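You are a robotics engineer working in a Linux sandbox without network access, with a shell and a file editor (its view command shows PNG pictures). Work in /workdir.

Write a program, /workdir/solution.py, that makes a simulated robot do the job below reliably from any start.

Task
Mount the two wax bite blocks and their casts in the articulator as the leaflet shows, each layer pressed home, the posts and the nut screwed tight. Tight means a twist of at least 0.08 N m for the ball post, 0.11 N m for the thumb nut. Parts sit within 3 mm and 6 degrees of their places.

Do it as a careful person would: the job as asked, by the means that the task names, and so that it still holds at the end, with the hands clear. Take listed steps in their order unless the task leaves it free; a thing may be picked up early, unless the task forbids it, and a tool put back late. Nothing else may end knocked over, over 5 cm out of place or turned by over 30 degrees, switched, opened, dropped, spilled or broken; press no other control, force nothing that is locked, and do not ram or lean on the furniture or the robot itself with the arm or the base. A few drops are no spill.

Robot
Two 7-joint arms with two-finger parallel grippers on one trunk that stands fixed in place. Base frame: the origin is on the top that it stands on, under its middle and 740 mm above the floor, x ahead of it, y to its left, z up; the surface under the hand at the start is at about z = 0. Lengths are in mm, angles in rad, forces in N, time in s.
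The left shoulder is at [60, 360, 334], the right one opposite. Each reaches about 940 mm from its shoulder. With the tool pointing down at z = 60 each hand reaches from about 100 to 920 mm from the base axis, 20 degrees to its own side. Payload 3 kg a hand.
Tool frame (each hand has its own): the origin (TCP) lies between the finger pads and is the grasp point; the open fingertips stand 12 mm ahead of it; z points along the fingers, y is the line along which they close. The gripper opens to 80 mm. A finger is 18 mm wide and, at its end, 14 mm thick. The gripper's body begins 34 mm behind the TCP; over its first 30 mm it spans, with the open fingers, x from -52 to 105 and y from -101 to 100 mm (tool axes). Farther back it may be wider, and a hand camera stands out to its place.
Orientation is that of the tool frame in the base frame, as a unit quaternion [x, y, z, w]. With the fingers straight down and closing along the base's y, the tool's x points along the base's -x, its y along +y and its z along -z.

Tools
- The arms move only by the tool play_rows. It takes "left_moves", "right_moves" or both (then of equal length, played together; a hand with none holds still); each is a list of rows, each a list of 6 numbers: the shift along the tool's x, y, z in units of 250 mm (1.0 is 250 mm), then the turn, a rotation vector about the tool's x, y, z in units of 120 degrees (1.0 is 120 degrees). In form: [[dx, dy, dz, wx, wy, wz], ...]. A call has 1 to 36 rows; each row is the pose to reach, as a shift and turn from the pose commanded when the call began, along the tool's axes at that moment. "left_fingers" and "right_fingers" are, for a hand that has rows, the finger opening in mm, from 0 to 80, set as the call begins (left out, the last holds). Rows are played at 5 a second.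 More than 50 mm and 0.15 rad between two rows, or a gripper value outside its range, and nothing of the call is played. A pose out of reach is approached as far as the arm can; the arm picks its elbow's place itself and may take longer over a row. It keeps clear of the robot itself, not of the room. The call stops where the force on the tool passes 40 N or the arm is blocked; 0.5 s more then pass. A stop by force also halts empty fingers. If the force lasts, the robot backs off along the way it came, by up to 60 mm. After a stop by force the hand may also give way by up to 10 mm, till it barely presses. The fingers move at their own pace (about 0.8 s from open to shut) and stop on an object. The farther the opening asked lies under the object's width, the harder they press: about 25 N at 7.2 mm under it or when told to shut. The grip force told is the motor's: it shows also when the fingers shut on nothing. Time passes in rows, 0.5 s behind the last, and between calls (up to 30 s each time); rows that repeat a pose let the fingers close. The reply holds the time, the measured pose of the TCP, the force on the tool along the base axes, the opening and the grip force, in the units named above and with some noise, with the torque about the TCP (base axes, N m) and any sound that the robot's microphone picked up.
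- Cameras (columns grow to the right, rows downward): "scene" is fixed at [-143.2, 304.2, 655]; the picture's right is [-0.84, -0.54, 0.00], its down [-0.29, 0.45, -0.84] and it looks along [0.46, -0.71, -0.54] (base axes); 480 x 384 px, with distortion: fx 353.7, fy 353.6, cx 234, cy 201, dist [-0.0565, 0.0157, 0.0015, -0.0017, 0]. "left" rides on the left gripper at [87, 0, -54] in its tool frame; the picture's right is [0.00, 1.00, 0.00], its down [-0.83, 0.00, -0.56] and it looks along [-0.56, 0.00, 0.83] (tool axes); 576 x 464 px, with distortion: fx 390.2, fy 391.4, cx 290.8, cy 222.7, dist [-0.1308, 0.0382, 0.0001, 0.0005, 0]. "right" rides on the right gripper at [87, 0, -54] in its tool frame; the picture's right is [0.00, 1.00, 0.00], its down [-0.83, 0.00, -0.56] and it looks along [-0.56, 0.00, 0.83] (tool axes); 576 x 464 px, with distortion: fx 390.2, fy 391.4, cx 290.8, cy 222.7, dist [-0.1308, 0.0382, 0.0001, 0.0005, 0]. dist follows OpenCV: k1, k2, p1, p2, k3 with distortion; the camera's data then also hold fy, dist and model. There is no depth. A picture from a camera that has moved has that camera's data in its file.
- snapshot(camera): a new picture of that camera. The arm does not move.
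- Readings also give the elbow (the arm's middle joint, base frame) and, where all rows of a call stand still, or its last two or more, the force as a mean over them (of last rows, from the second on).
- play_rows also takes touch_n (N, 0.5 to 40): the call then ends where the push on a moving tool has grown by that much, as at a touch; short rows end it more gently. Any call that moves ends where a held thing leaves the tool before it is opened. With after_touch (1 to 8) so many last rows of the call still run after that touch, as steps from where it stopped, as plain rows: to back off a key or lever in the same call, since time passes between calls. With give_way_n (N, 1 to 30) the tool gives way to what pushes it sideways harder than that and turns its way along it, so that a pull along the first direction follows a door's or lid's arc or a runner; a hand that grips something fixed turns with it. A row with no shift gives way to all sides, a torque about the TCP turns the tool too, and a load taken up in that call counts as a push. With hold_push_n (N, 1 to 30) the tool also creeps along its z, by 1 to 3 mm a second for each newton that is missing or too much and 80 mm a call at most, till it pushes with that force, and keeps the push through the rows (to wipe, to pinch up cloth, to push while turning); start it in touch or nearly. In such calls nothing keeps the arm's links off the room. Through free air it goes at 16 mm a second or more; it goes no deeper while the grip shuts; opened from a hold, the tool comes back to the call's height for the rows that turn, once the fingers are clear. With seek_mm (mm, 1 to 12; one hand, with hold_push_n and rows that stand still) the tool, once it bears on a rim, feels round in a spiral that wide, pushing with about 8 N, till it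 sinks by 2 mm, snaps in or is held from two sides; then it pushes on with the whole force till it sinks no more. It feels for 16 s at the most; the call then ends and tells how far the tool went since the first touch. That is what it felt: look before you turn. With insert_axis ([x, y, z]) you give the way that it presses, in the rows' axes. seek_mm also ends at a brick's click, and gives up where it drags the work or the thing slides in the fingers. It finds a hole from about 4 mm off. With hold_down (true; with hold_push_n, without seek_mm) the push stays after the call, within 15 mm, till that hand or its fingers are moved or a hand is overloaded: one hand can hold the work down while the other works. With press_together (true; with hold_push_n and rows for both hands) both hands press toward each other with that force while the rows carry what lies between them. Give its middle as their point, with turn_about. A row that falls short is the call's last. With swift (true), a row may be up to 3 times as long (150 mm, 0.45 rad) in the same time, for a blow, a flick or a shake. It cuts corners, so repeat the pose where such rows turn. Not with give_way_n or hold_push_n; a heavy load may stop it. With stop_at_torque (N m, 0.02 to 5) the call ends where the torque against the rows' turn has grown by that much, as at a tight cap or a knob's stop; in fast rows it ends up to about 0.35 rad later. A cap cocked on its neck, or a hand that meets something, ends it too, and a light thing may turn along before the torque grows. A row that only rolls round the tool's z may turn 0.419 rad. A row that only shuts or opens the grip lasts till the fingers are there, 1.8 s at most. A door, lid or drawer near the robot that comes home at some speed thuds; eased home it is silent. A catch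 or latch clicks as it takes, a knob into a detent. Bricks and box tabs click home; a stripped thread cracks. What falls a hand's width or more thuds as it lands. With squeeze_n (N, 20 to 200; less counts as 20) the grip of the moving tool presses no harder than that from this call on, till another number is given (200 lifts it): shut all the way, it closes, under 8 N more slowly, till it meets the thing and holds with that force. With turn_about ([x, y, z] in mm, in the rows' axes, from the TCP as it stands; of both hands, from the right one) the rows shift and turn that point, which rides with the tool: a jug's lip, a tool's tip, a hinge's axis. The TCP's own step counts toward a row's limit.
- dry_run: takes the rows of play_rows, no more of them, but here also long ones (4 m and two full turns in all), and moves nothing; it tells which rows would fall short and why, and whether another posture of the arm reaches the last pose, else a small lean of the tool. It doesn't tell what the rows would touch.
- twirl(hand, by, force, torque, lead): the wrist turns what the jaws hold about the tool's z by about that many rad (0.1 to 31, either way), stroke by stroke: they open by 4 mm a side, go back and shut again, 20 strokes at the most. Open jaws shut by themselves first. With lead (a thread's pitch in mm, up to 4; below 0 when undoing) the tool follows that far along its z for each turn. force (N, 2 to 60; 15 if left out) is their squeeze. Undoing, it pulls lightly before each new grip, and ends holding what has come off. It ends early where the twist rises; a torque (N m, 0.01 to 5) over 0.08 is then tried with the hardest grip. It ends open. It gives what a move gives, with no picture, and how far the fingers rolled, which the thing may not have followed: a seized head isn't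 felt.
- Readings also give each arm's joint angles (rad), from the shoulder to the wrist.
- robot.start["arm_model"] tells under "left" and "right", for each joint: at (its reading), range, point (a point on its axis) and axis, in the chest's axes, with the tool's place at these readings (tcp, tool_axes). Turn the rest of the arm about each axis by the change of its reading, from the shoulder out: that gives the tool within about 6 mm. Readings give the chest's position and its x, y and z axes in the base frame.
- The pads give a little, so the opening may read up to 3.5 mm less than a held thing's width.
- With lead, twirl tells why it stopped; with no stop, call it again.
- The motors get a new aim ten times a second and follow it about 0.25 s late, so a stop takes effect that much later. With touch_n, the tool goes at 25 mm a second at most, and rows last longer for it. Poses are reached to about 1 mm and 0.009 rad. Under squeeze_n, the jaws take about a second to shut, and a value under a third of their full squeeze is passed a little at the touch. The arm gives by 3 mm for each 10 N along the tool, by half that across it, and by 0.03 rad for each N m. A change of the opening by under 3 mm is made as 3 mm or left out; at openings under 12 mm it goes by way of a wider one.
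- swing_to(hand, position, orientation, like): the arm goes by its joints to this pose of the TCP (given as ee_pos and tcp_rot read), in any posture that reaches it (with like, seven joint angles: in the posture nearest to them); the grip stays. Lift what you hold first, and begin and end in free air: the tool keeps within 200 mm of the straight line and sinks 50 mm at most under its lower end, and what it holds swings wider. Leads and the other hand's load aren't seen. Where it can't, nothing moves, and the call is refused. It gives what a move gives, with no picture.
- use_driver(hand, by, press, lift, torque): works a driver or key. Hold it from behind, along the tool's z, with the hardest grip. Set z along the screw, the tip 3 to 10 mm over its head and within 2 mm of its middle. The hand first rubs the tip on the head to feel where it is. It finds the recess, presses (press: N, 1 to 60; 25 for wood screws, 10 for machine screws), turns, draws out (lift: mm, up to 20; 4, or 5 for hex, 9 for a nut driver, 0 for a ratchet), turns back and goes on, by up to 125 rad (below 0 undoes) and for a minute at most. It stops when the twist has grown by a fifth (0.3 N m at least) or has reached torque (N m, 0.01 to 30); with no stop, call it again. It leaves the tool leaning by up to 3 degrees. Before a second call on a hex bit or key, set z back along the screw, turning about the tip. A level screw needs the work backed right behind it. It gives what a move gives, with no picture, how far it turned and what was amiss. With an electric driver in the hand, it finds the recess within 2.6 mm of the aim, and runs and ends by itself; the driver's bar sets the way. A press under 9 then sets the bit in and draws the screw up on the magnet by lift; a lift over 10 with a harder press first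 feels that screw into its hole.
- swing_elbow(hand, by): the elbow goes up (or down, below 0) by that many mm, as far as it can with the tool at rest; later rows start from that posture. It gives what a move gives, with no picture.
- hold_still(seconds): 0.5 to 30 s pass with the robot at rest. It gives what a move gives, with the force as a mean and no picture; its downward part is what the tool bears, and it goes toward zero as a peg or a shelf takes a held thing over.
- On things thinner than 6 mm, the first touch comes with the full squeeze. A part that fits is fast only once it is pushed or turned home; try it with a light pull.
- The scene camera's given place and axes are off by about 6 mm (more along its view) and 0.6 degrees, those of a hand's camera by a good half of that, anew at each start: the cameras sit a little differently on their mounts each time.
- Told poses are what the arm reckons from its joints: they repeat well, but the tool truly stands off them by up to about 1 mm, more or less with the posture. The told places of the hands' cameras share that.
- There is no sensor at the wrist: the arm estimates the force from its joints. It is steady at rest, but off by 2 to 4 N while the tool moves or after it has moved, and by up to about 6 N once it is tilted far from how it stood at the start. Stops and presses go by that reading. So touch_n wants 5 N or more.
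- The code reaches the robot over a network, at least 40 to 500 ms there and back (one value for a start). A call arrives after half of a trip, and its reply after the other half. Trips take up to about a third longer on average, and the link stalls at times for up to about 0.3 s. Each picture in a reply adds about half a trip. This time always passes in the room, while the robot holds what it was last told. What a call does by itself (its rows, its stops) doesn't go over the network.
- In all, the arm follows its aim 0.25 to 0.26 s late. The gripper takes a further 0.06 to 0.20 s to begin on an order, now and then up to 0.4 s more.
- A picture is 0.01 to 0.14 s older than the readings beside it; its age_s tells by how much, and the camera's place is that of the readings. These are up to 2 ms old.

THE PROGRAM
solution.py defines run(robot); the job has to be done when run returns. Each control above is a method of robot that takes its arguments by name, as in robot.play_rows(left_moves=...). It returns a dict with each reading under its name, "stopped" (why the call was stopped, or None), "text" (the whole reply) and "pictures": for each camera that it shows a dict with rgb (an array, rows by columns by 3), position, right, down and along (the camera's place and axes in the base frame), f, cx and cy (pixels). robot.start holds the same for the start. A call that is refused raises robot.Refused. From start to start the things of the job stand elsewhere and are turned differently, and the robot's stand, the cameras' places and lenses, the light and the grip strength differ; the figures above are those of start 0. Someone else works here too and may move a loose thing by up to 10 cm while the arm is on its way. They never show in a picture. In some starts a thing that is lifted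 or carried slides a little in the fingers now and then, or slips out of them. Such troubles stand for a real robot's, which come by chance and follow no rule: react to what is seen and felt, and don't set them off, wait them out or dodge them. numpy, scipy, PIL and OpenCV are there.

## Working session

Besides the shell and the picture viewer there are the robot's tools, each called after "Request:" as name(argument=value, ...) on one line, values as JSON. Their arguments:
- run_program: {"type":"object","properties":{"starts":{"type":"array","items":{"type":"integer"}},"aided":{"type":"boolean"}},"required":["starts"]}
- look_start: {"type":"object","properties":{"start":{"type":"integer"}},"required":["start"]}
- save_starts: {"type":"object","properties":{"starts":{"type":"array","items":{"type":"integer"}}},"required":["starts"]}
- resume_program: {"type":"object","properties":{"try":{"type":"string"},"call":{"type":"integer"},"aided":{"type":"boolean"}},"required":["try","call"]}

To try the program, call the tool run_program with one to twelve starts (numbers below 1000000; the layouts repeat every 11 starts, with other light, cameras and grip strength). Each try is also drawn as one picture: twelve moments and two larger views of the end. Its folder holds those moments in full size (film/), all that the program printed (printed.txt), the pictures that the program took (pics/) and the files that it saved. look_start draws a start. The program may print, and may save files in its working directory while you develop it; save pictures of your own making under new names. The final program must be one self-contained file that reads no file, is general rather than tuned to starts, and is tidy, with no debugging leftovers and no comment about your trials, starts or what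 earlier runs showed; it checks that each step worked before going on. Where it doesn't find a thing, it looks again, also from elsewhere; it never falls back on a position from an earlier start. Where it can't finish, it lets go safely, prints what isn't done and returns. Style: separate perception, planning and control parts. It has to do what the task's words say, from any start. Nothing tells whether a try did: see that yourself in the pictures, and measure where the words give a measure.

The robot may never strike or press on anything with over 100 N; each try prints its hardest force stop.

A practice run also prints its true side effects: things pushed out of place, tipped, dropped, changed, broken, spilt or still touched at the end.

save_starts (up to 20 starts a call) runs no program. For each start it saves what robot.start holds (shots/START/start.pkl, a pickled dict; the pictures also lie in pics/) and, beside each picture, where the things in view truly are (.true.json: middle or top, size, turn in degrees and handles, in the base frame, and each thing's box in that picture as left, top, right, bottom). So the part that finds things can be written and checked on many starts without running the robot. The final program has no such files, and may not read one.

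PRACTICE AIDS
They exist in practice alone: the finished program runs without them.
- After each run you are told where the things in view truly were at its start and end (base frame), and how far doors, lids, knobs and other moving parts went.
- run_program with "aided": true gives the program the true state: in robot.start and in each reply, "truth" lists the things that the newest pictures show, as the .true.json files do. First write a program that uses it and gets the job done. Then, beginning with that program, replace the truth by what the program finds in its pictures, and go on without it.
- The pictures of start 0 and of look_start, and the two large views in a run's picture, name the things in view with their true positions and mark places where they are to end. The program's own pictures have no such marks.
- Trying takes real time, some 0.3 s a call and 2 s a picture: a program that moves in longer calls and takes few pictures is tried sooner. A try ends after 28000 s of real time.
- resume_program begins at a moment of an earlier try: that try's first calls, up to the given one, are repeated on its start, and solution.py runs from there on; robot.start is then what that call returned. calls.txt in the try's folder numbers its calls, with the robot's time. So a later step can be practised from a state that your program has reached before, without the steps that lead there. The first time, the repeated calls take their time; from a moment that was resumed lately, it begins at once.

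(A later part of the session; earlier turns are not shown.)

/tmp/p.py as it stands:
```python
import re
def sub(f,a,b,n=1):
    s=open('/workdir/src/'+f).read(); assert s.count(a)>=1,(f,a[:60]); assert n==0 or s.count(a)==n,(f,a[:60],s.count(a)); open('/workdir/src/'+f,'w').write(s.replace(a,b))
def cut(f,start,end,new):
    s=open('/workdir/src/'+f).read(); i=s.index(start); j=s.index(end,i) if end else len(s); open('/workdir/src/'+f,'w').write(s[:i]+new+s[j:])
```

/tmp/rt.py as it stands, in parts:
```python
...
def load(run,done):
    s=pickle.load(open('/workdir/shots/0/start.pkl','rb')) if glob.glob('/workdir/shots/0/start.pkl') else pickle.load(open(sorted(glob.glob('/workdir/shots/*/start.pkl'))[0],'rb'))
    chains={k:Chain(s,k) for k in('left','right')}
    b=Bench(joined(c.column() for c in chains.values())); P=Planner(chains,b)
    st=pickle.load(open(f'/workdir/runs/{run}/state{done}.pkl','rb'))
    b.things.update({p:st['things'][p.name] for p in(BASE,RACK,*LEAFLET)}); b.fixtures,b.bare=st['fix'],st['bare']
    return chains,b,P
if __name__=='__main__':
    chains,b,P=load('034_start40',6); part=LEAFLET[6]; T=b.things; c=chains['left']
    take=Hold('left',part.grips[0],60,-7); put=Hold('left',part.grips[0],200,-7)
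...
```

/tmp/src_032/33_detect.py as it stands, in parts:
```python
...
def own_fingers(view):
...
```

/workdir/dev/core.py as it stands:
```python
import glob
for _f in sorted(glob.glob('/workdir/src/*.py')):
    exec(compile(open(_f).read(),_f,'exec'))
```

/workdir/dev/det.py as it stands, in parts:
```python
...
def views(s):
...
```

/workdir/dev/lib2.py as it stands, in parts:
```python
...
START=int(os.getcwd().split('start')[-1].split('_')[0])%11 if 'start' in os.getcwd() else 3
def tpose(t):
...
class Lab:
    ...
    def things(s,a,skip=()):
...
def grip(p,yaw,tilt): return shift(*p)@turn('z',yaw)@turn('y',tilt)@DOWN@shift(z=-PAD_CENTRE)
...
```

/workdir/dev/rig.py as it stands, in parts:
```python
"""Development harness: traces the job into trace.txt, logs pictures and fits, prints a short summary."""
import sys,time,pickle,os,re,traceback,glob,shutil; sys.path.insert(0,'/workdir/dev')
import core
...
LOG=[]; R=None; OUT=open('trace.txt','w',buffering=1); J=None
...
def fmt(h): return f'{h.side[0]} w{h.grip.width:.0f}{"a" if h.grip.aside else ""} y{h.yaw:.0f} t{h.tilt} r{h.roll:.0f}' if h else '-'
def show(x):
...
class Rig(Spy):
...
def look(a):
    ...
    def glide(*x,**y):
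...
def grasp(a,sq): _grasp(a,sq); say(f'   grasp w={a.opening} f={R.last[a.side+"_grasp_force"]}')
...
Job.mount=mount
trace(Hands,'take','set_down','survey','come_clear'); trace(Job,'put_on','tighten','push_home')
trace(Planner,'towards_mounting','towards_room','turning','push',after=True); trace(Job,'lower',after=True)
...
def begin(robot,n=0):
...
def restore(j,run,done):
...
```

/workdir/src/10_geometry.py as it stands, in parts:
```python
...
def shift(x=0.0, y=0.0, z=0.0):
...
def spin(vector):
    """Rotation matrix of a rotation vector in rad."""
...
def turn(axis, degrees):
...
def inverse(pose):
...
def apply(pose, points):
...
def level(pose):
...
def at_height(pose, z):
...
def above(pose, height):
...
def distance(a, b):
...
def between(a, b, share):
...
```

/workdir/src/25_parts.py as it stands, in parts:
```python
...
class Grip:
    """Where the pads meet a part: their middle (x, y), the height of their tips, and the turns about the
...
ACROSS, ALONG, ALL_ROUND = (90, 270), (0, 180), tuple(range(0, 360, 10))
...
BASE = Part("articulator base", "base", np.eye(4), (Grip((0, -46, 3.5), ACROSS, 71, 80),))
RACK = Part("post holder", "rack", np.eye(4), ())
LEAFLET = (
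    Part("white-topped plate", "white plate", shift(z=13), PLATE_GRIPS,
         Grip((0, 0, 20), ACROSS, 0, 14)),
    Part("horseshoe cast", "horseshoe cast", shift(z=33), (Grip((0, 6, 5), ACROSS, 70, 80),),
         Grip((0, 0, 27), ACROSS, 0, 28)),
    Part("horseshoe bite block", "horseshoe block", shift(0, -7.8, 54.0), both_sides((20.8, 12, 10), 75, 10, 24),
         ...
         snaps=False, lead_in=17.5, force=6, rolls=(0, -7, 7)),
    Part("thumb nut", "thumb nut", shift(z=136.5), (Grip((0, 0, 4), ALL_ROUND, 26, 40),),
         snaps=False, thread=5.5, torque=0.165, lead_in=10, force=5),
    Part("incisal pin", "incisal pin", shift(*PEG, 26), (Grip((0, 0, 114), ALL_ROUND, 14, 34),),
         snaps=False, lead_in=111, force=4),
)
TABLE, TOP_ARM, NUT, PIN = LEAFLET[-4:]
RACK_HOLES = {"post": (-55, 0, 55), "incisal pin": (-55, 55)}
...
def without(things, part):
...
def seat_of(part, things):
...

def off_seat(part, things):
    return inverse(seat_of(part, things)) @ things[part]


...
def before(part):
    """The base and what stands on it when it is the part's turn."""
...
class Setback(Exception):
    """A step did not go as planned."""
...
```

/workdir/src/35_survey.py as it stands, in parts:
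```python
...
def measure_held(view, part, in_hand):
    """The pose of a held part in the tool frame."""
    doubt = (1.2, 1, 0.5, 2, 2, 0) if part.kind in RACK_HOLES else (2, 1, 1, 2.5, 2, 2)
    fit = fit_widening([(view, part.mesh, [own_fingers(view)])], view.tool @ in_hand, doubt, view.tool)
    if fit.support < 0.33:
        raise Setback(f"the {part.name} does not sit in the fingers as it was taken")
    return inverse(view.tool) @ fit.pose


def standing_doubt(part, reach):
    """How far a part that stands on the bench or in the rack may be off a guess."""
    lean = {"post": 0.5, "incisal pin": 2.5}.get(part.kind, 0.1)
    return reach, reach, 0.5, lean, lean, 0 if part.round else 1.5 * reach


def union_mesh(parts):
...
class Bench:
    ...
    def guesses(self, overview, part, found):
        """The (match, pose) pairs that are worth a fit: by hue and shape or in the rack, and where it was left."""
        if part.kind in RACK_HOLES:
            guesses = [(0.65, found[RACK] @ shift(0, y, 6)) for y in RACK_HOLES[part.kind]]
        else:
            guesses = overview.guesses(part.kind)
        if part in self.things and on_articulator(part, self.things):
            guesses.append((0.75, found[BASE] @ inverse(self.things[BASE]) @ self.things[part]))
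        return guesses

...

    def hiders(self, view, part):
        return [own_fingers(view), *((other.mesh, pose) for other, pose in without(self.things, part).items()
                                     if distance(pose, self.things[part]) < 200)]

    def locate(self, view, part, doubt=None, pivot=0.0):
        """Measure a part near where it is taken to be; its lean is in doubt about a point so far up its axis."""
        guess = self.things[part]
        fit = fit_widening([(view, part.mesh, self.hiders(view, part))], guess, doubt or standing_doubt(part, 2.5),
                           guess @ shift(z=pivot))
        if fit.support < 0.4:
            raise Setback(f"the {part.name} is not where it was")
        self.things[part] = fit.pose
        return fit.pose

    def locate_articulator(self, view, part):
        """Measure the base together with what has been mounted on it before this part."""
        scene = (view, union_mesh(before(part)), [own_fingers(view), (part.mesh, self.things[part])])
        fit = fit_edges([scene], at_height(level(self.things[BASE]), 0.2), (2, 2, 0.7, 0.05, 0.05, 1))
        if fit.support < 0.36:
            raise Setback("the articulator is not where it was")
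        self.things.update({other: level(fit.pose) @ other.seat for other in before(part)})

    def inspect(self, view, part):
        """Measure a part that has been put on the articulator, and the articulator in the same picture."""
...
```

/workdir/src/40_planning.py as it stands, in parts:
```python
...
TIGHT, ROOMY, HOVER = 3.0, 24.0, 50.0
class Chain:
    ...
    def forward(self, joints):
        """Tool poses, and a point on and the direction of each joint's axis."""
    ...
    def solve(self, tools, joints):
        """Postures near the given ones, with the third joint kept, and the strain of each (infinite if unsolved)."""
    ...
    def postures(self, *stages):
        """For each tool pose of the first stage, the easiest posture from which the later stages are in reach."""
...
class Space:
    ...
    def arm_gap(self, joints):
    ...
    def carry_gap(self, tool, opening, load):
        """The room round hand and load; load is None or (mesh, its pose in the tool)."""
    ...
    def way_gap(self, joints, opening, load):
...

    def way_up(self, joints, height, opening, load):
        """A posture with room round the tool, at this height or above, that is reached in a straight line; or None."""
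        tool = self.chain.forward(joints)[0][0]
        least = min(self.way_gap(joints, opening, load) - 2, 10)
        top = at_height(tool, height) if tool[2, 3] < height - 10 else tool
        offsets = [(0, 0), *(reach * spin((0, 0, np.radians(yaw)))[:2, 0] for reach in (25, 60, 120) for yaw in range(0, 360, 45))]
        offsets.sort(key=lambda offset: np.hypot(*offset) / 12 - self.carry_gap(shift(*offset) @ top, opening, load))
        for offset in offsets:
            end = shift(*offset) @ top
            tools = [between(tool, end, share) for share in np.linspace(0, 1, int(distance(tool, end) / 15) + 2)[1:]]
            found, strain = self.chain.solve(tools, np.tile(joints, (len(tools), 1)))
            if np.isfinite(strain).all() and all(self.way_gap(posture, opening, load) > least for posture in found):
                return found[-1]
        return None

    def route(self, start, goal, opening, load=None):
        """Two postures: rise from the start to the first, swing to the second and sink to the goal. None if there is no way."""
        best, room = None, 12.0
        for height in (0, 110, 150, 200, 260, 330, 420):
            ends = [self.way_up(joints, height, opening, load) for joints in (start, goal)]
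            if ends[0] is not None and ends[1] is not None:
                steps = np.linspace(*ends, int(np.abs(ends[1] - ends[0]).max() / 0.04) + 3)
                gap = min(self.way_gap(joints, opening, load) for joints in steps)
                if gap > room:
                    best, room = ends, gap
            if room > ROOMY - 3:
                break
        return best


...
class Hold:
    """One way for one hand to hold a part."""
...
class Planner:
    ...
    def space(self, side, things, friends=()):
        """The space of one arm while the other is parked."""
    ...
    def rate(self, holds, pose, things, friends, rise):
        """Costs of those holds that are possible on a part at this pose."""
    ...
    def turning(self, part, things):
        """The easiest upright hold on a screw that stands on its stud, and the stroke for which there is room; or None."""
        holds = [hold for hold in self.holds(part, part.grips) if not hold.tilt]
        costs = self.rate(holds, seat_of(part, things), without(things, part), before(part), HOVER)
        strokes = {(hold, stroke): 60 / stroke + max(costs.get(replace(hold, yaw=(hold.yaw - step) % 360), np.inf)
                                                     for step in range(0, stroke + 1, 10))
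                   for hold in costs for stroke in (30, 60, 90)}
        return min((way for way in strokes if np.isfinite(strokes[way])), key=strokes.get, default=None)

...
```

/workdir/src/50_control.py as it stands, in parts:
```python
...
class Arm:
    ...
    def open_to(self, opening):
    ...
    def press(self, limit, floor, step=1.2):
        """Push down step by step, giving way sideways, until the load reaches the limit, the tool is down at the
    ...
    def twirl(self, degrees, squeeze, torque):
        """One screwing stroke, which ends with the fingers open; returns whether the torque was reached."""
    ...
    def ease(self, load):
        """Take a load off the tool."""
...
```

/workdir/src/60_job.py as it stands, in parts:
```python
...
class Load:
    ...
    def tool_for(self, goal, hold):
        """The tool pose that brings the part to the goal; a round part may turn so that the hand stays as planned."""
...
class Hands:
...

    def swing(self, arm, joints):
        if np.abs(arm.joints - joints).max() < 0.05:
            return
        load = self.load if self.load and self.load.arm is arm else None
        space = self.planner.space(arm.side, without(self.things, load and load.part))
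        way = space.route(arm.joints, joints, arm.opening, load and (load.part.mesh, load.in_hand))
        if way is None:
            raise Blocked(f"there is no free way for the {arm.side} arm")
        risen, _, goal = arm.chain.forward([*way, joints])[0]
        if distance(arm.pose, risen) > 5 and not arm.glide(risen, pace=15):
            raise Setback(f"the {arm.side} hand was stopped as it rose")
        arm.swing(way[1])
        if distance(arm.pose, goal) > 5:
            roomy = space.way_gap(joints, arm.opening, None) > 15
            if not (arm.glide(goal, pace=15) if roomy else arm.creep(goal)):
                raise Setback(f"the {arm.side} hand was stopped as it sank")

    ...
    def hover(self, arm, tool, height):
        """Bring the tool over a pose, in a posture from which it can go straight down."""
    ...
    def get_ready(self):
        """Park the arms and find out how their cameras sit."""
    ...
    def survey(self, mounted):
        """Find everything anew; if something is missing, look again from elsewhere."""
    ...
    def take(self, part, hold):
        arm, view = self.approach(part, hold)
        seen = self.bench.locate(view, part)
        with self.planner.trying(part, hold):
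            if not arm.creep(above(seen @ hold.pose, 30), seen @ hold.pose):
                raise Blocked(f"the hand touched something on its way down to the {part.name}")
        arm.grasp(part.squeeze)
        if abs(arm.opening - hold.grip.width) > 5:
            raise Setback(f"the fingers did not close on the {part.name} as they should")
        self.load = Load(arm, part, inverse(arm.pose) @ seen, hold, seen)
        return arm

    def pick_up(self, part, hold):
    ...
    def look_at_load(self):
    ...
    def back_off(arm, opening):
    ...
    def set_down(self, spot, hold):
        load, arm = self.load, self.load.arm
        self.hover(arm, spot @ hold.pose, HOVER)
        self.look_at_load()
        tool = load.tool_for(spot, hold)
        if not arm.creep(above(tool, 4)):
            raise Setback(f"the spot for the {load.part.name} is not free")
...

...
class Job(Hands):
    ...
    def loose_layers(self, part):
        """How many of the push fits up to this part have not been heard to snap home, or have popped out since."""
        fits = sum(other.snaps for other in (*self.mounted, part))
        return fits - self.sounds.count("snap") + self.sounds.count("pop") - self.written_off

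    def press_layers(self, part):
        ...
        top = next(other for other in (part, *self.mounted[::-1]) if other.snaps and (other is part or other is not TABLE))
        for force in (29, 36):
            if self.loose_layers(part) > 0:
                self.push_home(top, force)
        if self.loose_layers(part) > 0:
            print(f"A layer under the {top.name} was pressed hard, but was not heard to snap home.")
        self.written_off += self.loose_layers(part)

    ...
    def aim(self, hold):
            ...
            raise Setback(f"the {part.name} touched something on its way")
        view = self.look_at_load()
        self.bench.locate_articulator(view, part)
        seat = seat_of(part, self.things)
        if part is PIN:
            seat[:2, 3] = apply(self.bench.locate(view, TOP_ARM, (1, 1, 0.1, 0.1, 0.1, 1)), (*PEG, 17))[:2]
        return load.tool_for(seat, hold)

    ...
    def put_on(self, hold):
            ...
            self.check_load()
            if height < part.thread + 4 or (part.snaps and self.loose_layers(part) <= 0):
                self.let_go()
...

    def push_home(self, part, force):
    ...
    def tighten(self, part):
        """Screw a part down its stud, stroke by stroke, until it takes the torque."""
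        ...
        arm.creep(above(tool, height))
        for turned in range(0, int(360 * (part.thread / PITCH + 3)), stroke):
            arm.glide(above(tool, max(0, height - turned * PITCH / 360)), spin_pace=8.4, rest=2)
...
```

```bash
cd /workdir; cat > /tmp/rt2.py <<'EOF'
exec(open('/tmp/rt.py').read().split("if __name__")[0].replace("shots/0/","shots/40/"))
chains,b,P=load('034_start40',6); part=LEAFLET[6]; T=b.things; c=chains['left']
L=pickle.load(open('/workdir/runs/034_start40/log.pkl','rb')); l=[l for l in L if l['n']==201][0]; seen=l['fits'][-1][3]
take=Hold('left',part.grips[0],60,-7); put=Hold('left',part.grips[0],200,-7)
j1,s=c.postures(*(above(seat_of(part,T)@put.pose,z) for z in(40,20,0))); j1=j1[0]
sp=P.space('left',without(T,part)); ld=(part.mesh,inverse(take.pose))
for j3 in(0,0.3,-0.3):
  j0=c.postures(*(above(seen@take.pose,z) for z in(50,25,0)))[0][0]; j0[2]=j3; j0=c.solve(above(seen@take.pose,50),j0)[0][0]
  print(j0,j1,sp.way_gap(j0,17,ld),sp.way_gap(j1,17,ld), sp.route(j0,j1,17,ld) is not None)
  for h in (0,200,260,330):
    e=[sp.way_up(j,h,17,ld) for j in(j0,j1)]
    if e[0] is None or e[1] is None: print(h,[x is not None for x in e]); continue
    st=np.linspace(*e,30); print(h,c.forward(e)[0][:,:3,3].ravel(),min(sp.arm_gap(j) for j in st),min(sp.carry_gap(c.forward(j)[0][0],16,ld) for j in st))
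EOF
python /tmp/rt2.py
```

```text
[ 1.3  0.9  0.   1.1  0.1  1.2 -2.3] [ 1.1  0.5  0.   1.8 -0.   0.9 -3.2] 21.77071718521317 24.0 True
0 [ 236.2 -375.6  147.6  342.2 -202.5  145.1] 32.19789110685585 13.385818489276009
200 [ 236.2 -375.6  200.   342.1 -202.5  200. ] 47.258119235060946 18.23648274422635
260 [ 236.2 -375.6  260.   342.2 -202.5  260. ] 58.087294536762116 24.0
330 [ 236.2 -375.6  330.   342.2 -202.5  330. ] 45.32648436069658 24.0
[ 1.1  1.   0.3  1.1 -0.2  1.2 -2.2] [ 1.1  0.5  0.   1.8 -0.   0.9 -3.2] 21.770694553748566 24.0 True
0 [ 236.2 -375.6  147.6  342.2 -202.5  145.1] 41.6368543919925 19.66875773661096
200 [ 236.2 -375.6  200.   342.1 -202.5  200. ] 51.379722560732546 24.0
260 [ 236.2 -375.6  260.   342.2 -202.5  260. ] 59.69851472844158 24.0
330 [ 236.2 -375.6  330.   342.2 -202.5  330. ] 45.263421611056174 24.0
[ 1.5  1.  -0.3  1.1  0.3  1.2 -2.4] [ 1.1  0.5  0.   1.8 -0.   0.9 -3.2] 21.77069516009334 24.0 True
0 [ 236.2 -375.6  147.6  342.2 -202.5  145.1] 23.070957039008675 9.355086008416206
200 [ 236.2 -375.6  200.   342.1 -202.5  200. ] 39.77309171983342 14.842874120338157
260 [ 236.2 -375.6  260.   342.2 -202.5  260. ] 57.899007544204764 24.0
330 [ 236.2 -375.6  330.   342.2 -202.5  330. ] 48.35515061746699 24.0
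```

```bash
cd /workdir; sed -i "s/^START=.*/_n=int(os.getcwd().split('start')[-1].split('_')[0]) if 'start' in os.getcwd() else 3; START=_n if os.path.exists(f'\/workdir\/shots\/{_n}') else _n%11/" dev/lib2.py; cat > solution.py <<'EOF'
import sys; sys.path.insert(0,'/workdir/dev')
from rig import *
def run(robot):
    j=begin(robot); restore(j,'034_start40',6); a=j.arms['left']; part=LEAFLET[6]; c=a.chain; T=j.things
    print(repr(a.joints),a.opening,show(a.pose),show(c.forward(a.joints)[0][0]))
    take=Hold('left',part.grips[0],60,-7); put=Hold('left',part.grips[0],200,-7)
    j1,s=c.postures(*(above(seat_of(part,T)@put.pose,z) for z in(40,20,0))); j1=j1[0]; j0=a.joints
    sp=j.planner.space('left',without(T,part)); ld=(part.mesh,inverse(take.pose))
    print(j0,j1,sp.way_gap(j0,17,ld),sp.way_gap(j1,17,ld), sp.route(j0,j1,17,ld) is not None)
    for h in (0,200,260,330):
        e=[sp.way_up(q,h,17,ld) for q in(j0,j1)]
        if e[0] is None or e[1] is None: print(h,[x is not None for x in e]); continue
        st=np.linspace(*e,30); print(h,c.forward(e)[0][:,:3,3].ravel(),min(sp.arm_gap(q) for q in st),min(sp.carry_gap(c.forward(q)[0][0],16,ld) for q in st))
EOF
```

```text
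(no output)
```

Request:
resume_program(try="034_start40", call=205)

```text
start 40: the program ran to its end; ended at 348 s after 0 calls; force stops 0; side effects: ar post0 is still touched; picture: runs/039_start40/film.png
truly, at the start (base frame, mm): articulator base middle [272.0, -153.0, 12.0], turned -88.0 degrees; articulator top arm middle [475.0, -162.0, 9.0], turned 0.0 degrees; incisal pin middle [344.0, -370.0, 69.0], turned -87.0 degrees; white-topped mounting plate middle [178.0, -25.0, 13.0], turned -72.0 degrees; horseshoe master cast middle [329.0, -7.0, 14.0], turned -96.0 degrees; horseshoe bite block middle [417.0, -26.0, 10.0], turned -107.0 degrees; palate bite block middle [127.0, -206.0, 10.0], turned -66.0 degrees; keyed master cast middle [334.0, -283.0, 13.0], turned -86.0 degrees; blue-topped mounting plate middle [424.0, -332.0, 19.0], turned -103.0 degrees; ball post middle [237.0, -375.0, 64.0], turned 93.0 degrees; ball post middle [292.0, -372.0, 64.0], turned 93.0 degrees; incisal table middle [175.0, 51.0, 7.0], turned 79.0 degrees; thumb nut middle [418.0, 82.0, 8.0], turned 111.0 degrees; bite leaflet middle [647.0, -173.0, 133.0], turned -90.0 degrees; orange towel middle [251.0, -583.0, 18.0], its own corners [[272.0, -569.0, 3.0], [321.0, -685.0, 12.0], [185.0, -613.0, 6.0], [235.0, -440.0, 3.0]], 34% lying open; post holder middle [292.0, -372.0, 17.0], turned -87.0 degrees
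truly, at the end (base frame, mm): articulator base middle [272.0, -153.0, 12.0], turned -88.0 degrees; articulator top arm middle [475.0, -162.0, 9.0], turned 0.0 degrees; white-topped mounting plate middle [277.0, -153.0, 26.0], turned -88.0 degrees; horseshoe master cast middle [276.0, -153.0, 47.0], turned -88.0 degrees; horseshoe bite block middle [271.0, -154.0, 64.0], turned -88.0 degrees; palate bite block middle [271.0, -154.0, 84.0], turned -88.0 degrees; keyed master cast middle [277.0, -154.0, 100.0], turned -88.0 degrees; blue-topped mounting plate middle [278.0, -154.0, 127.0], turned -88.0 degrees; ball post middle [237.0, -375.0, 114.0], turned 93.0 degrees; ball post middle [292.0, -372.0, 64.0], turned 93.0 degrees; incisal table middle [175.0, 51.0, 7.0], turned 79.0 degrees; thumb nut middle [418.0, 82.0, 8.0], turned 111.0 degrees; post holder middle [292.0, -372.0, 17.0], turned -87.0 degrees; orange towel middle [251.0, -583.0, 18.0], its own corners [[272.0, -569.0, 3.0], [321.0, -685.0, 12.0], [185.0, -613.0, 6.0], [235.0, -440.0, 3.0]], 34% lying open
array([ 0.9,  1.1,  0.7,  1.1, -0.6,  1.3, -2.1]) 17.0 [ 235.9 -375.4  147.6  149.9  173.8] [ 235.8 -375.5  147.6  148.6  173.8]
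[ 0.9  1.1  0.7  1.1 -0.6  1.3 -2.1] [ 1.1  0.5  0.   1.8 -0.   0.9 -3.2] 21.745479412523995 24.0 False
0 [ 235.8 -375.5  147.6  342.2 -202.5  145.1] 34.340112855626074 -4.939514957882295
200 [ 235.8 -375.5  200.   342.1 -202.5  200. ] 38.316789327274364 -2.5609642264884513
260 [ 235.8 -375.5  260.   342.2 -202.5  260. ] 58.82105165640334 -2.504908184898099
330 [ 235.8 -375.5  330.   342.2 -202.5  330. ] 54.804350552707035 -2.3355452902053315
```

```bash
cd /workdir; cat > /tmp/pr.py <<'EOF'
import pickle,sys,glob,json; sys.path.insert(0,'/workdir/dev')
from core import *
from lib2 import tpose
np.set_printoptions(precision=1,suppress=True,linewidth=200)
seen=set()
for f in sorted(glob.glob('/workdir/runs/0[23]*/log.pkl')):
    st=f.split('start')[1].split('/')[0]
    if st in seen: continue
    for l in pickle.load(open(f,'rb')):
        T={t['name']:t for t in l.get('truth') or []}
        if 'post holder' in T and 'incisal pin' in T:
            R=tpose(T['post holder']); p=T['incisal pin']; seen.add(st)
            print(st,apply(inverse(R),p['centre']),p.get('tilt'),p.get('yaw'),T['post holder']['yaw'],p.get('foot_top_z'),[apply(inverse(R),t['centre'])[:2] for t in l['truth'] if t['name']=='ball post']); break
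print(p)
EOF
python /tmp/pr.py
```

```text
3 [ 1.1 51.5 69. ] 3 -81.0 -81.0 [6.0, 133.0] [array([  0.4, -54.7]), array([0., 0.])]
11 [ 0. 52. 69.] 3 -90.0 -90.0 [6.0, 133.0] [array([  1., -55.]), array([0., 0.])]
12 [-0.4 51.2 69. ] 3 -78.0 -78.0 [6.0, 133.0] [array([ -0.5, -55.1]), array([0., 0.])]
13 [ 0.5 52.2 69. ] 3 -85.0 -85.0 [6.0, 133.0] [array([  1.2, -55.3]), array([ 0., -0.])]
14 [ 1.1 51.5 69. ] 3 -81.0 -81.0 [6.0, 133.0] [array([  0.4, -54.7]), array([0., 0.])]
15 [-0.4 52.3 69. ] 3 -97.0 -97.0 [6.0, 133.0] [array([  0.6, -54.3]), array([ 0., -0.])]
16 [ 0.2 52.  69. ] 3 -92.0 -92.0 [6.0, 133.0] [array([ -0.1, -55. ]), array([0., 0.])]
17 [ 0.4 52.2 69. ] 3 -95.0 -95.0 [6.0, 133.0] [array([ -0.3, -54.2]), array([0., 0.])]
18 [ 0.7 52.  69. ] 3 -87.0 -87.0 [6.0, 133.0] [array([  0.1, -55.1]), array([ 0., -0.])]
19 [ 0.8 52.  69. ] 3 -78.0 -78.0 [6.0, 133.0] [array([  0.7, -54.3]), array([0., 0.])]
20 [ 0.4 51.2 69. ] 3 -94.0 -94.0 [6.0, 133.0] [array([ -0.2, -55.1]), array([0., 0.])]
21 [ 0.3 51.1 69. ] 3 -93.0 -93.0 [6.0, 133.0] [array([ -0.1, -55.1]), array([-0.,  0.])]
22 [ 0. 52. 69.] 3 -90.0 -90.0 [6.0, 133.0] [array([  1., -55.]), array([0., 0.])]
23 [-0.4 51.2 69. ] 3 -78.0 -78.0 [6.0, 133.0] [array([  0.5, -55.3]), array([0., 0.])]
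24 [ 0.5 52.2 69. ] 3 -85.0 -85.0 [6.0, 133.0] [array([  1.2, -55.3]), array([ 0., -0.])]
27 [ 0.2 52.  69. ] 3 -92.0 -92.0 [6.0, 133.0] [array([ -0.1, -55. ]), array([0., 0.])]
40 [ 0.7 52.  69. ] 3 -87.0 -87.0 [6.0, 133.0] [array([  0.1, -55.1]), array([ 0., -0.])]
44 [ 0. 52. 69.] 3 -90.0 -90.0 [6.0, 133.0] [array([  1., -55.]), array([0., 0.])]
46 [ 0.5 52.2 69. ] 3 -85.0 -85.0 [6.0, 133.0] [array([  1.2, -55.3]), array([ 0., -0.])]
49 [ 0.2 52.  69. ] 3 -92.0 -92.0 [6.0, 133.0] [array([ -0.1, -55. ]), array([0., 0.])]
{'name': 'incisal pin', 'centre': [372.0, -380.0, 69.0], 'size': [14.0, 14.0, 127.0], 'yaw': -92.0, 'tilt': 3, 'foot_top_z': [6.0, 133.0]}
```

```bash
cd /workdir; cp -r src /tmp/src_034; cat > /tmp/e.py <<'EOF'
exec(open('/tmp/p.py').read())
# routes
cut('40_planning.py','    def way_up(','    def route(','''    def way_up(self, joints, height, aside, opening, load):
        """A posture with room round the tool, at this height or above and about so far aside, that is reached in a
        straight line; or None."""
        tool = self.chain.forward(joints)[0][0]
        least = min(self.way_gap(joints, opening, load) - 2, 10)
        top = shift(*aside) @ (at_height(tool, height) if tool[2, 3] < height - 10 else tool)
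        offsets = [(0, 0), *(reach * spin((0, 0, np.radians(yaw)))[:2, 0] for reach in (25, 60, 120) for yaw in range(0, 360, 45))]
        offsets.sort(key=lambda offset: np.hypot(*offset) / 12 - self.carry_gap(shift(*offset) @ top, opening, load))
        for offset in offsets:
            end = shift(*offset) @ top
            tools = [between(tool, end, share) for share in np.linspace(0, 1, int(distance(tool, end) / 15) + 2)[1:]]
            found, strain = self.chain.solve(tools, np.tile(joints, (len(tools), 1)))
            if np.isfinite(strain).all() and all(self.way_gap(posture, opening, load) > least for posture in found):
                return found[-1]
        return None

''')
sub('40_planning.py','''        best, room = None, 12.0
        for height in (0, 110, 150, 200, 260, 330, 420):
            ends = [self.way_up(joints, height, opening, load) for joints in (start, goal)]
''','''        best, room = None, 12.0
        for aside, height in itertools.product(((0, 0), (60, 0), (0, 60), (0, -60)), (0, 110, 150, 200, 260, 330, 420)):
            ends = [self.way_up(joints, height, aside, opening, load) for joints in (start, goal)]
''')
sub('40_planning.py','''            if room > ROOMY - 3:
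                break''','''            if room > ROOMY - 3 or (best and height > 400):
                break''')
sub('40_planning.py','''        strokes = {(hold, stroke): 60 / stroke + max(costs.get(replace(hold, yaw=(hold.yaw - step) % 360), np.inf)
                                                     for step in range(0, stroke + 1, 10))
                   for hold in costs for stroke in (30, 60, 90)}''','''        strokes = {(hold, stroke): 60 / stroke + max(costs.get(replace(hold, yaw=(hold.yaw - step) % 360), np.inf)
                                                     for step in range(0, stroke + 1, 10))
                   for hold in costs for stroke in (30, 60, 80)}''')
sub('60_job.py','''    def swing(self, arm, joints):
        if np.abs''','''    def swing(self, arm, joints):
        """Go to a posture; if there is no direct way, by way of the parking place."""
        try:
            self.swing_directly(arm, joints)
        except Blocked:
            self.swing_directly(arm, self.planner.parks[arm.side])
            self.swing_directly(arm, joints)

    def swing_directly(self, arm, joints):
        if np.abs''')
# rack
sub('35_survey.py','''    lean = {"post": 0.5, "incisal pin": 2.5}.get(part.kind, 0.1)
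''','''    lean = 2.5 if part is PIN else 0.1
''')
sub('35_survey.py','''            guesses = [(0.65, found[RACK] @ shift(0, y, 6)) for y in RACK_HOLES[part.kind]]''','''            guesses = [(0.65, hole) for hole in rack_holes(part, found)]''')
sub('25_parts.py','''def off_seat(''','''def rack_holes(part, things):
    """The poses in which a post or the pin can stand in the rack."""
    return [things[RACK] @ shift(0, y, 6) for y in RACK_HOLES.get(part.kind, ())]


def rack_hole_at(part, pose, things):
    return next((hole for hole in rack_holes(part, things) if distance(hole, pose) < 15), None)


def off_seat(''')
sub('35_survey.py','''    def locate_articulator(self, view, part):
        """Measure the base together with what has been mounted on it before this part."""
        scene = (view, union_mesh(before(part)), [own_fingers(view), (part.mesh, self.things[part])])
''','''    def locate_standing(self, view, part):
        """Measure a part that is to be taken; the foot of one in the rack is where its hole is."""
        if rack_hole_at(part, self.things[part], self.things) is None:
            return self.locate(view, part)
        self.locate(view, RACK)
        self.things[part] = min(rack_holes(part, self.things), key=functools.partial(distance, self.things[part]))
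        return self.locate(view, part, standing_doubt(part, 0.4 if part is PIN else 1.0))

    def locate_articulator(self, view, part):
        """Measure the base together with what has been mounted on it before this part."""
        scene = (view, union_mesh(before(part)), self.hiders(view, *before(part)))
''')
cut('35_survey.py','    def hiders(','    def locate(','''    def hiders(self, view, *parts):
        """The bodies that may hide these parts."""
        return [own_fingers(view), *((other.mesh, pose) for other, pose in self.things.items()
                                     if other not in parts and distance(pose, self.things[parts[0]]) < 220)]

''')
sub('35_survey.py','doubt = (1.2, 1, 0.5, 2, 2, 0) if','doubt = (1.0, 1, 0.7, 2, 0.4, 0) if')
sub('60_job.py','seen = self.bench.locate(view, part)','seen = self.bench.locate_standing(view, part)')
sub('60_job.py','''        self.look_at_load()
        tool = load.tool_for(spot, hold)
''','''        view = self.look_at_load()
        if rack_hole_at(load.part, spot, self.things) is not None:
            self.bench.locate(view, RACK)
            spot = rack_hole_at(load.part, spot, self.things)
        tool = load.tool_for(spot, hold)
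''')
# nut
sub('25_parts.py','(Grip((0, 0, 4), ALL_ROUND, 26, 40),)','(Grip((0, 0, 5.5), ALL_ROUND, 26, 40),)')
sub('25_parts.py','lead_in=111, force=4','lead_in=111, force=3')
sub('60_job.py','''        for force in (29, 36):
            if self.loose_layers(part) > 0:
                self.push_home(top, force)
''','''        for force in (29, 36):
            if self.loose_layers(part) > 0:
                self.push_home(top, force)
        if self.loose_layers(part) > 0 and NUT in self.mounted:
            self.tighten(NUT)
''')
sub('60_job.py','''        fits = sum(other.snaps for other in (*self.mounted, part))''','''        fits = sum(other.snaps for other in {*self.mounted, part})''')
sub('60_job.py','''            if height < part.thread + 4 or (part.snaps and self.loose_layers(part) <= 0):''','''            guided = part is PIN and height < PIN.lead_in - 25
            if guided or height < part.thread + 4 or (part.snaps and self.loose_layers(part) <= 0):''')
cut('60_job.py','        for turned in range(0, int(360 * (part.thread','def run(robot)','''        turned, rescues = 0, 0
        for _ in range(int(360 * (part.thread / PITCH + 5) / stroke)):
            start = above(tool, max(0, height - turned * PITCH / 360))
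            tight = self.screw_stroke(arm, part, start, stroke)
            turned += stroke
            if part is NUT and self.loose_layers(part) > 0 and rescues < 8:
                undone = self.rock_home(arm, start, stroke)
                turned, rescues, tight = turned - undone, rescues + 1, tight and not undone
            if tight:
                self.back_off(arm, hold.grip.opening)
                return self.bench.inspect(arm.look(), part)
        raise Setback(f"the {part.name} does not get tight")

    @staticmethod
    def screw_stroke(arm, part, start, stroke):
        """One stroke; the nut is pushed down meanwhile, since its stud could work the wax layers loose."""
        if arm.gripping:
            arm.open_to(part.grips[0].opening)
        arm.glide(start, spin_pace=8.4, rest=2)
        if part is NUT:
            arm.grasp(20)
            arm.glide(above(arm.pose, -4), rest=2)
        return arm.twirl(stroke, 20, part.torque)

    def rock_home(self, arm, start, stroke):
        """Press a layer that has popped out home again through the nut; if it is twisted, turn the nut back until
        it snaps. Returns by how much the nut was turned back."""
        arm.open_to(NUT.grips[0].opening)
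        arm.glide(start @ turn("z", stroke), spin_pace=8.4, rest=2)
        arm.grasp(200)
        load, undone = arm.press(22, start[2, 3] - 3, step=1.5), 0
        while self.loose_layers(NUT) > 0 and undone < stroke:
            arm.glide(arm.pose @ turn("z", -10), rest=2)
            undone += 10
        arm.ease(load * (0, 0, 0.7))
        arm.open_to(NUT.grips[0].opening)
        return undone


''')
EOF
python /tmp/e.py; sed -i "s/trace(Job,'put_on','tighten','push_home')/trace(Job,'put_on','tighten','push_home'); trace(Job,'rock_home',after=True)/" dev/rig.py
cat > solution.py <<'EOF'
import sys; sys.path.insert(0,'/workdir/dev')
from rig import *
import rig
def run(robot):
    j=begin(robot); j.get_ready(); j.survey([]); T=j.things; D=[]
    for part in (PIN,LEAFLET[6]):
        takes=j.planner.takes(part,T); rng=np.random.default_rng(int(START)); hs=sorted(takes,key=takes.get)[:60]; hold=hs[rng.integers(len(hs))]
        j.pick_up(part,hold); a=j.load.arm; prior=j.load.in_hand; views=[]
        def shot(tag):
            a.look(); views.append(dict(LOG[-1],tag=tag))
        shot('rack')
        if part is PIN:
            for tag,goal in (('mat',shift(330,T[BASE][1,3]-100,130)),('base',T[BASE]@shift(0,30,60)),('base2',T[BASE]@shift(0,-30,100)),('arm',T[TOP_ARM]@shift(*PEG,47)),('arm2',T[TOP_ARM]@shift(*PEG,26))):
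                puts=j.planner.rate([replace(hold,yaw=y) for y in range(0,360,30)],goal,without(T,part),[BASE,TOP_ARM],5)
                if not puts: continue
                h=min(puts,key=puts.get)
                try: j.hover(a,goal@h.pose,5); shot(tag)
                except Setback as e: print(e)
        D.append((part.name,fmt(hold),prior,views))
        j.set_down(level(j.load.origin),hold); a.look(); print(part.name,fmt(hold),[(t['centre'],t['tilt']) for t in LOG[-1]['truth'] if t['name'] in('incisal pin','ball post')])
    pickle.dump(D,open('pin.pkl','wb')); pickle.dump(LOG,open('log.pkl','wb'))
EOF
python -c "
import sys; sys.path.insert(0,'dev'); import core"
```

```text
(no output)
```

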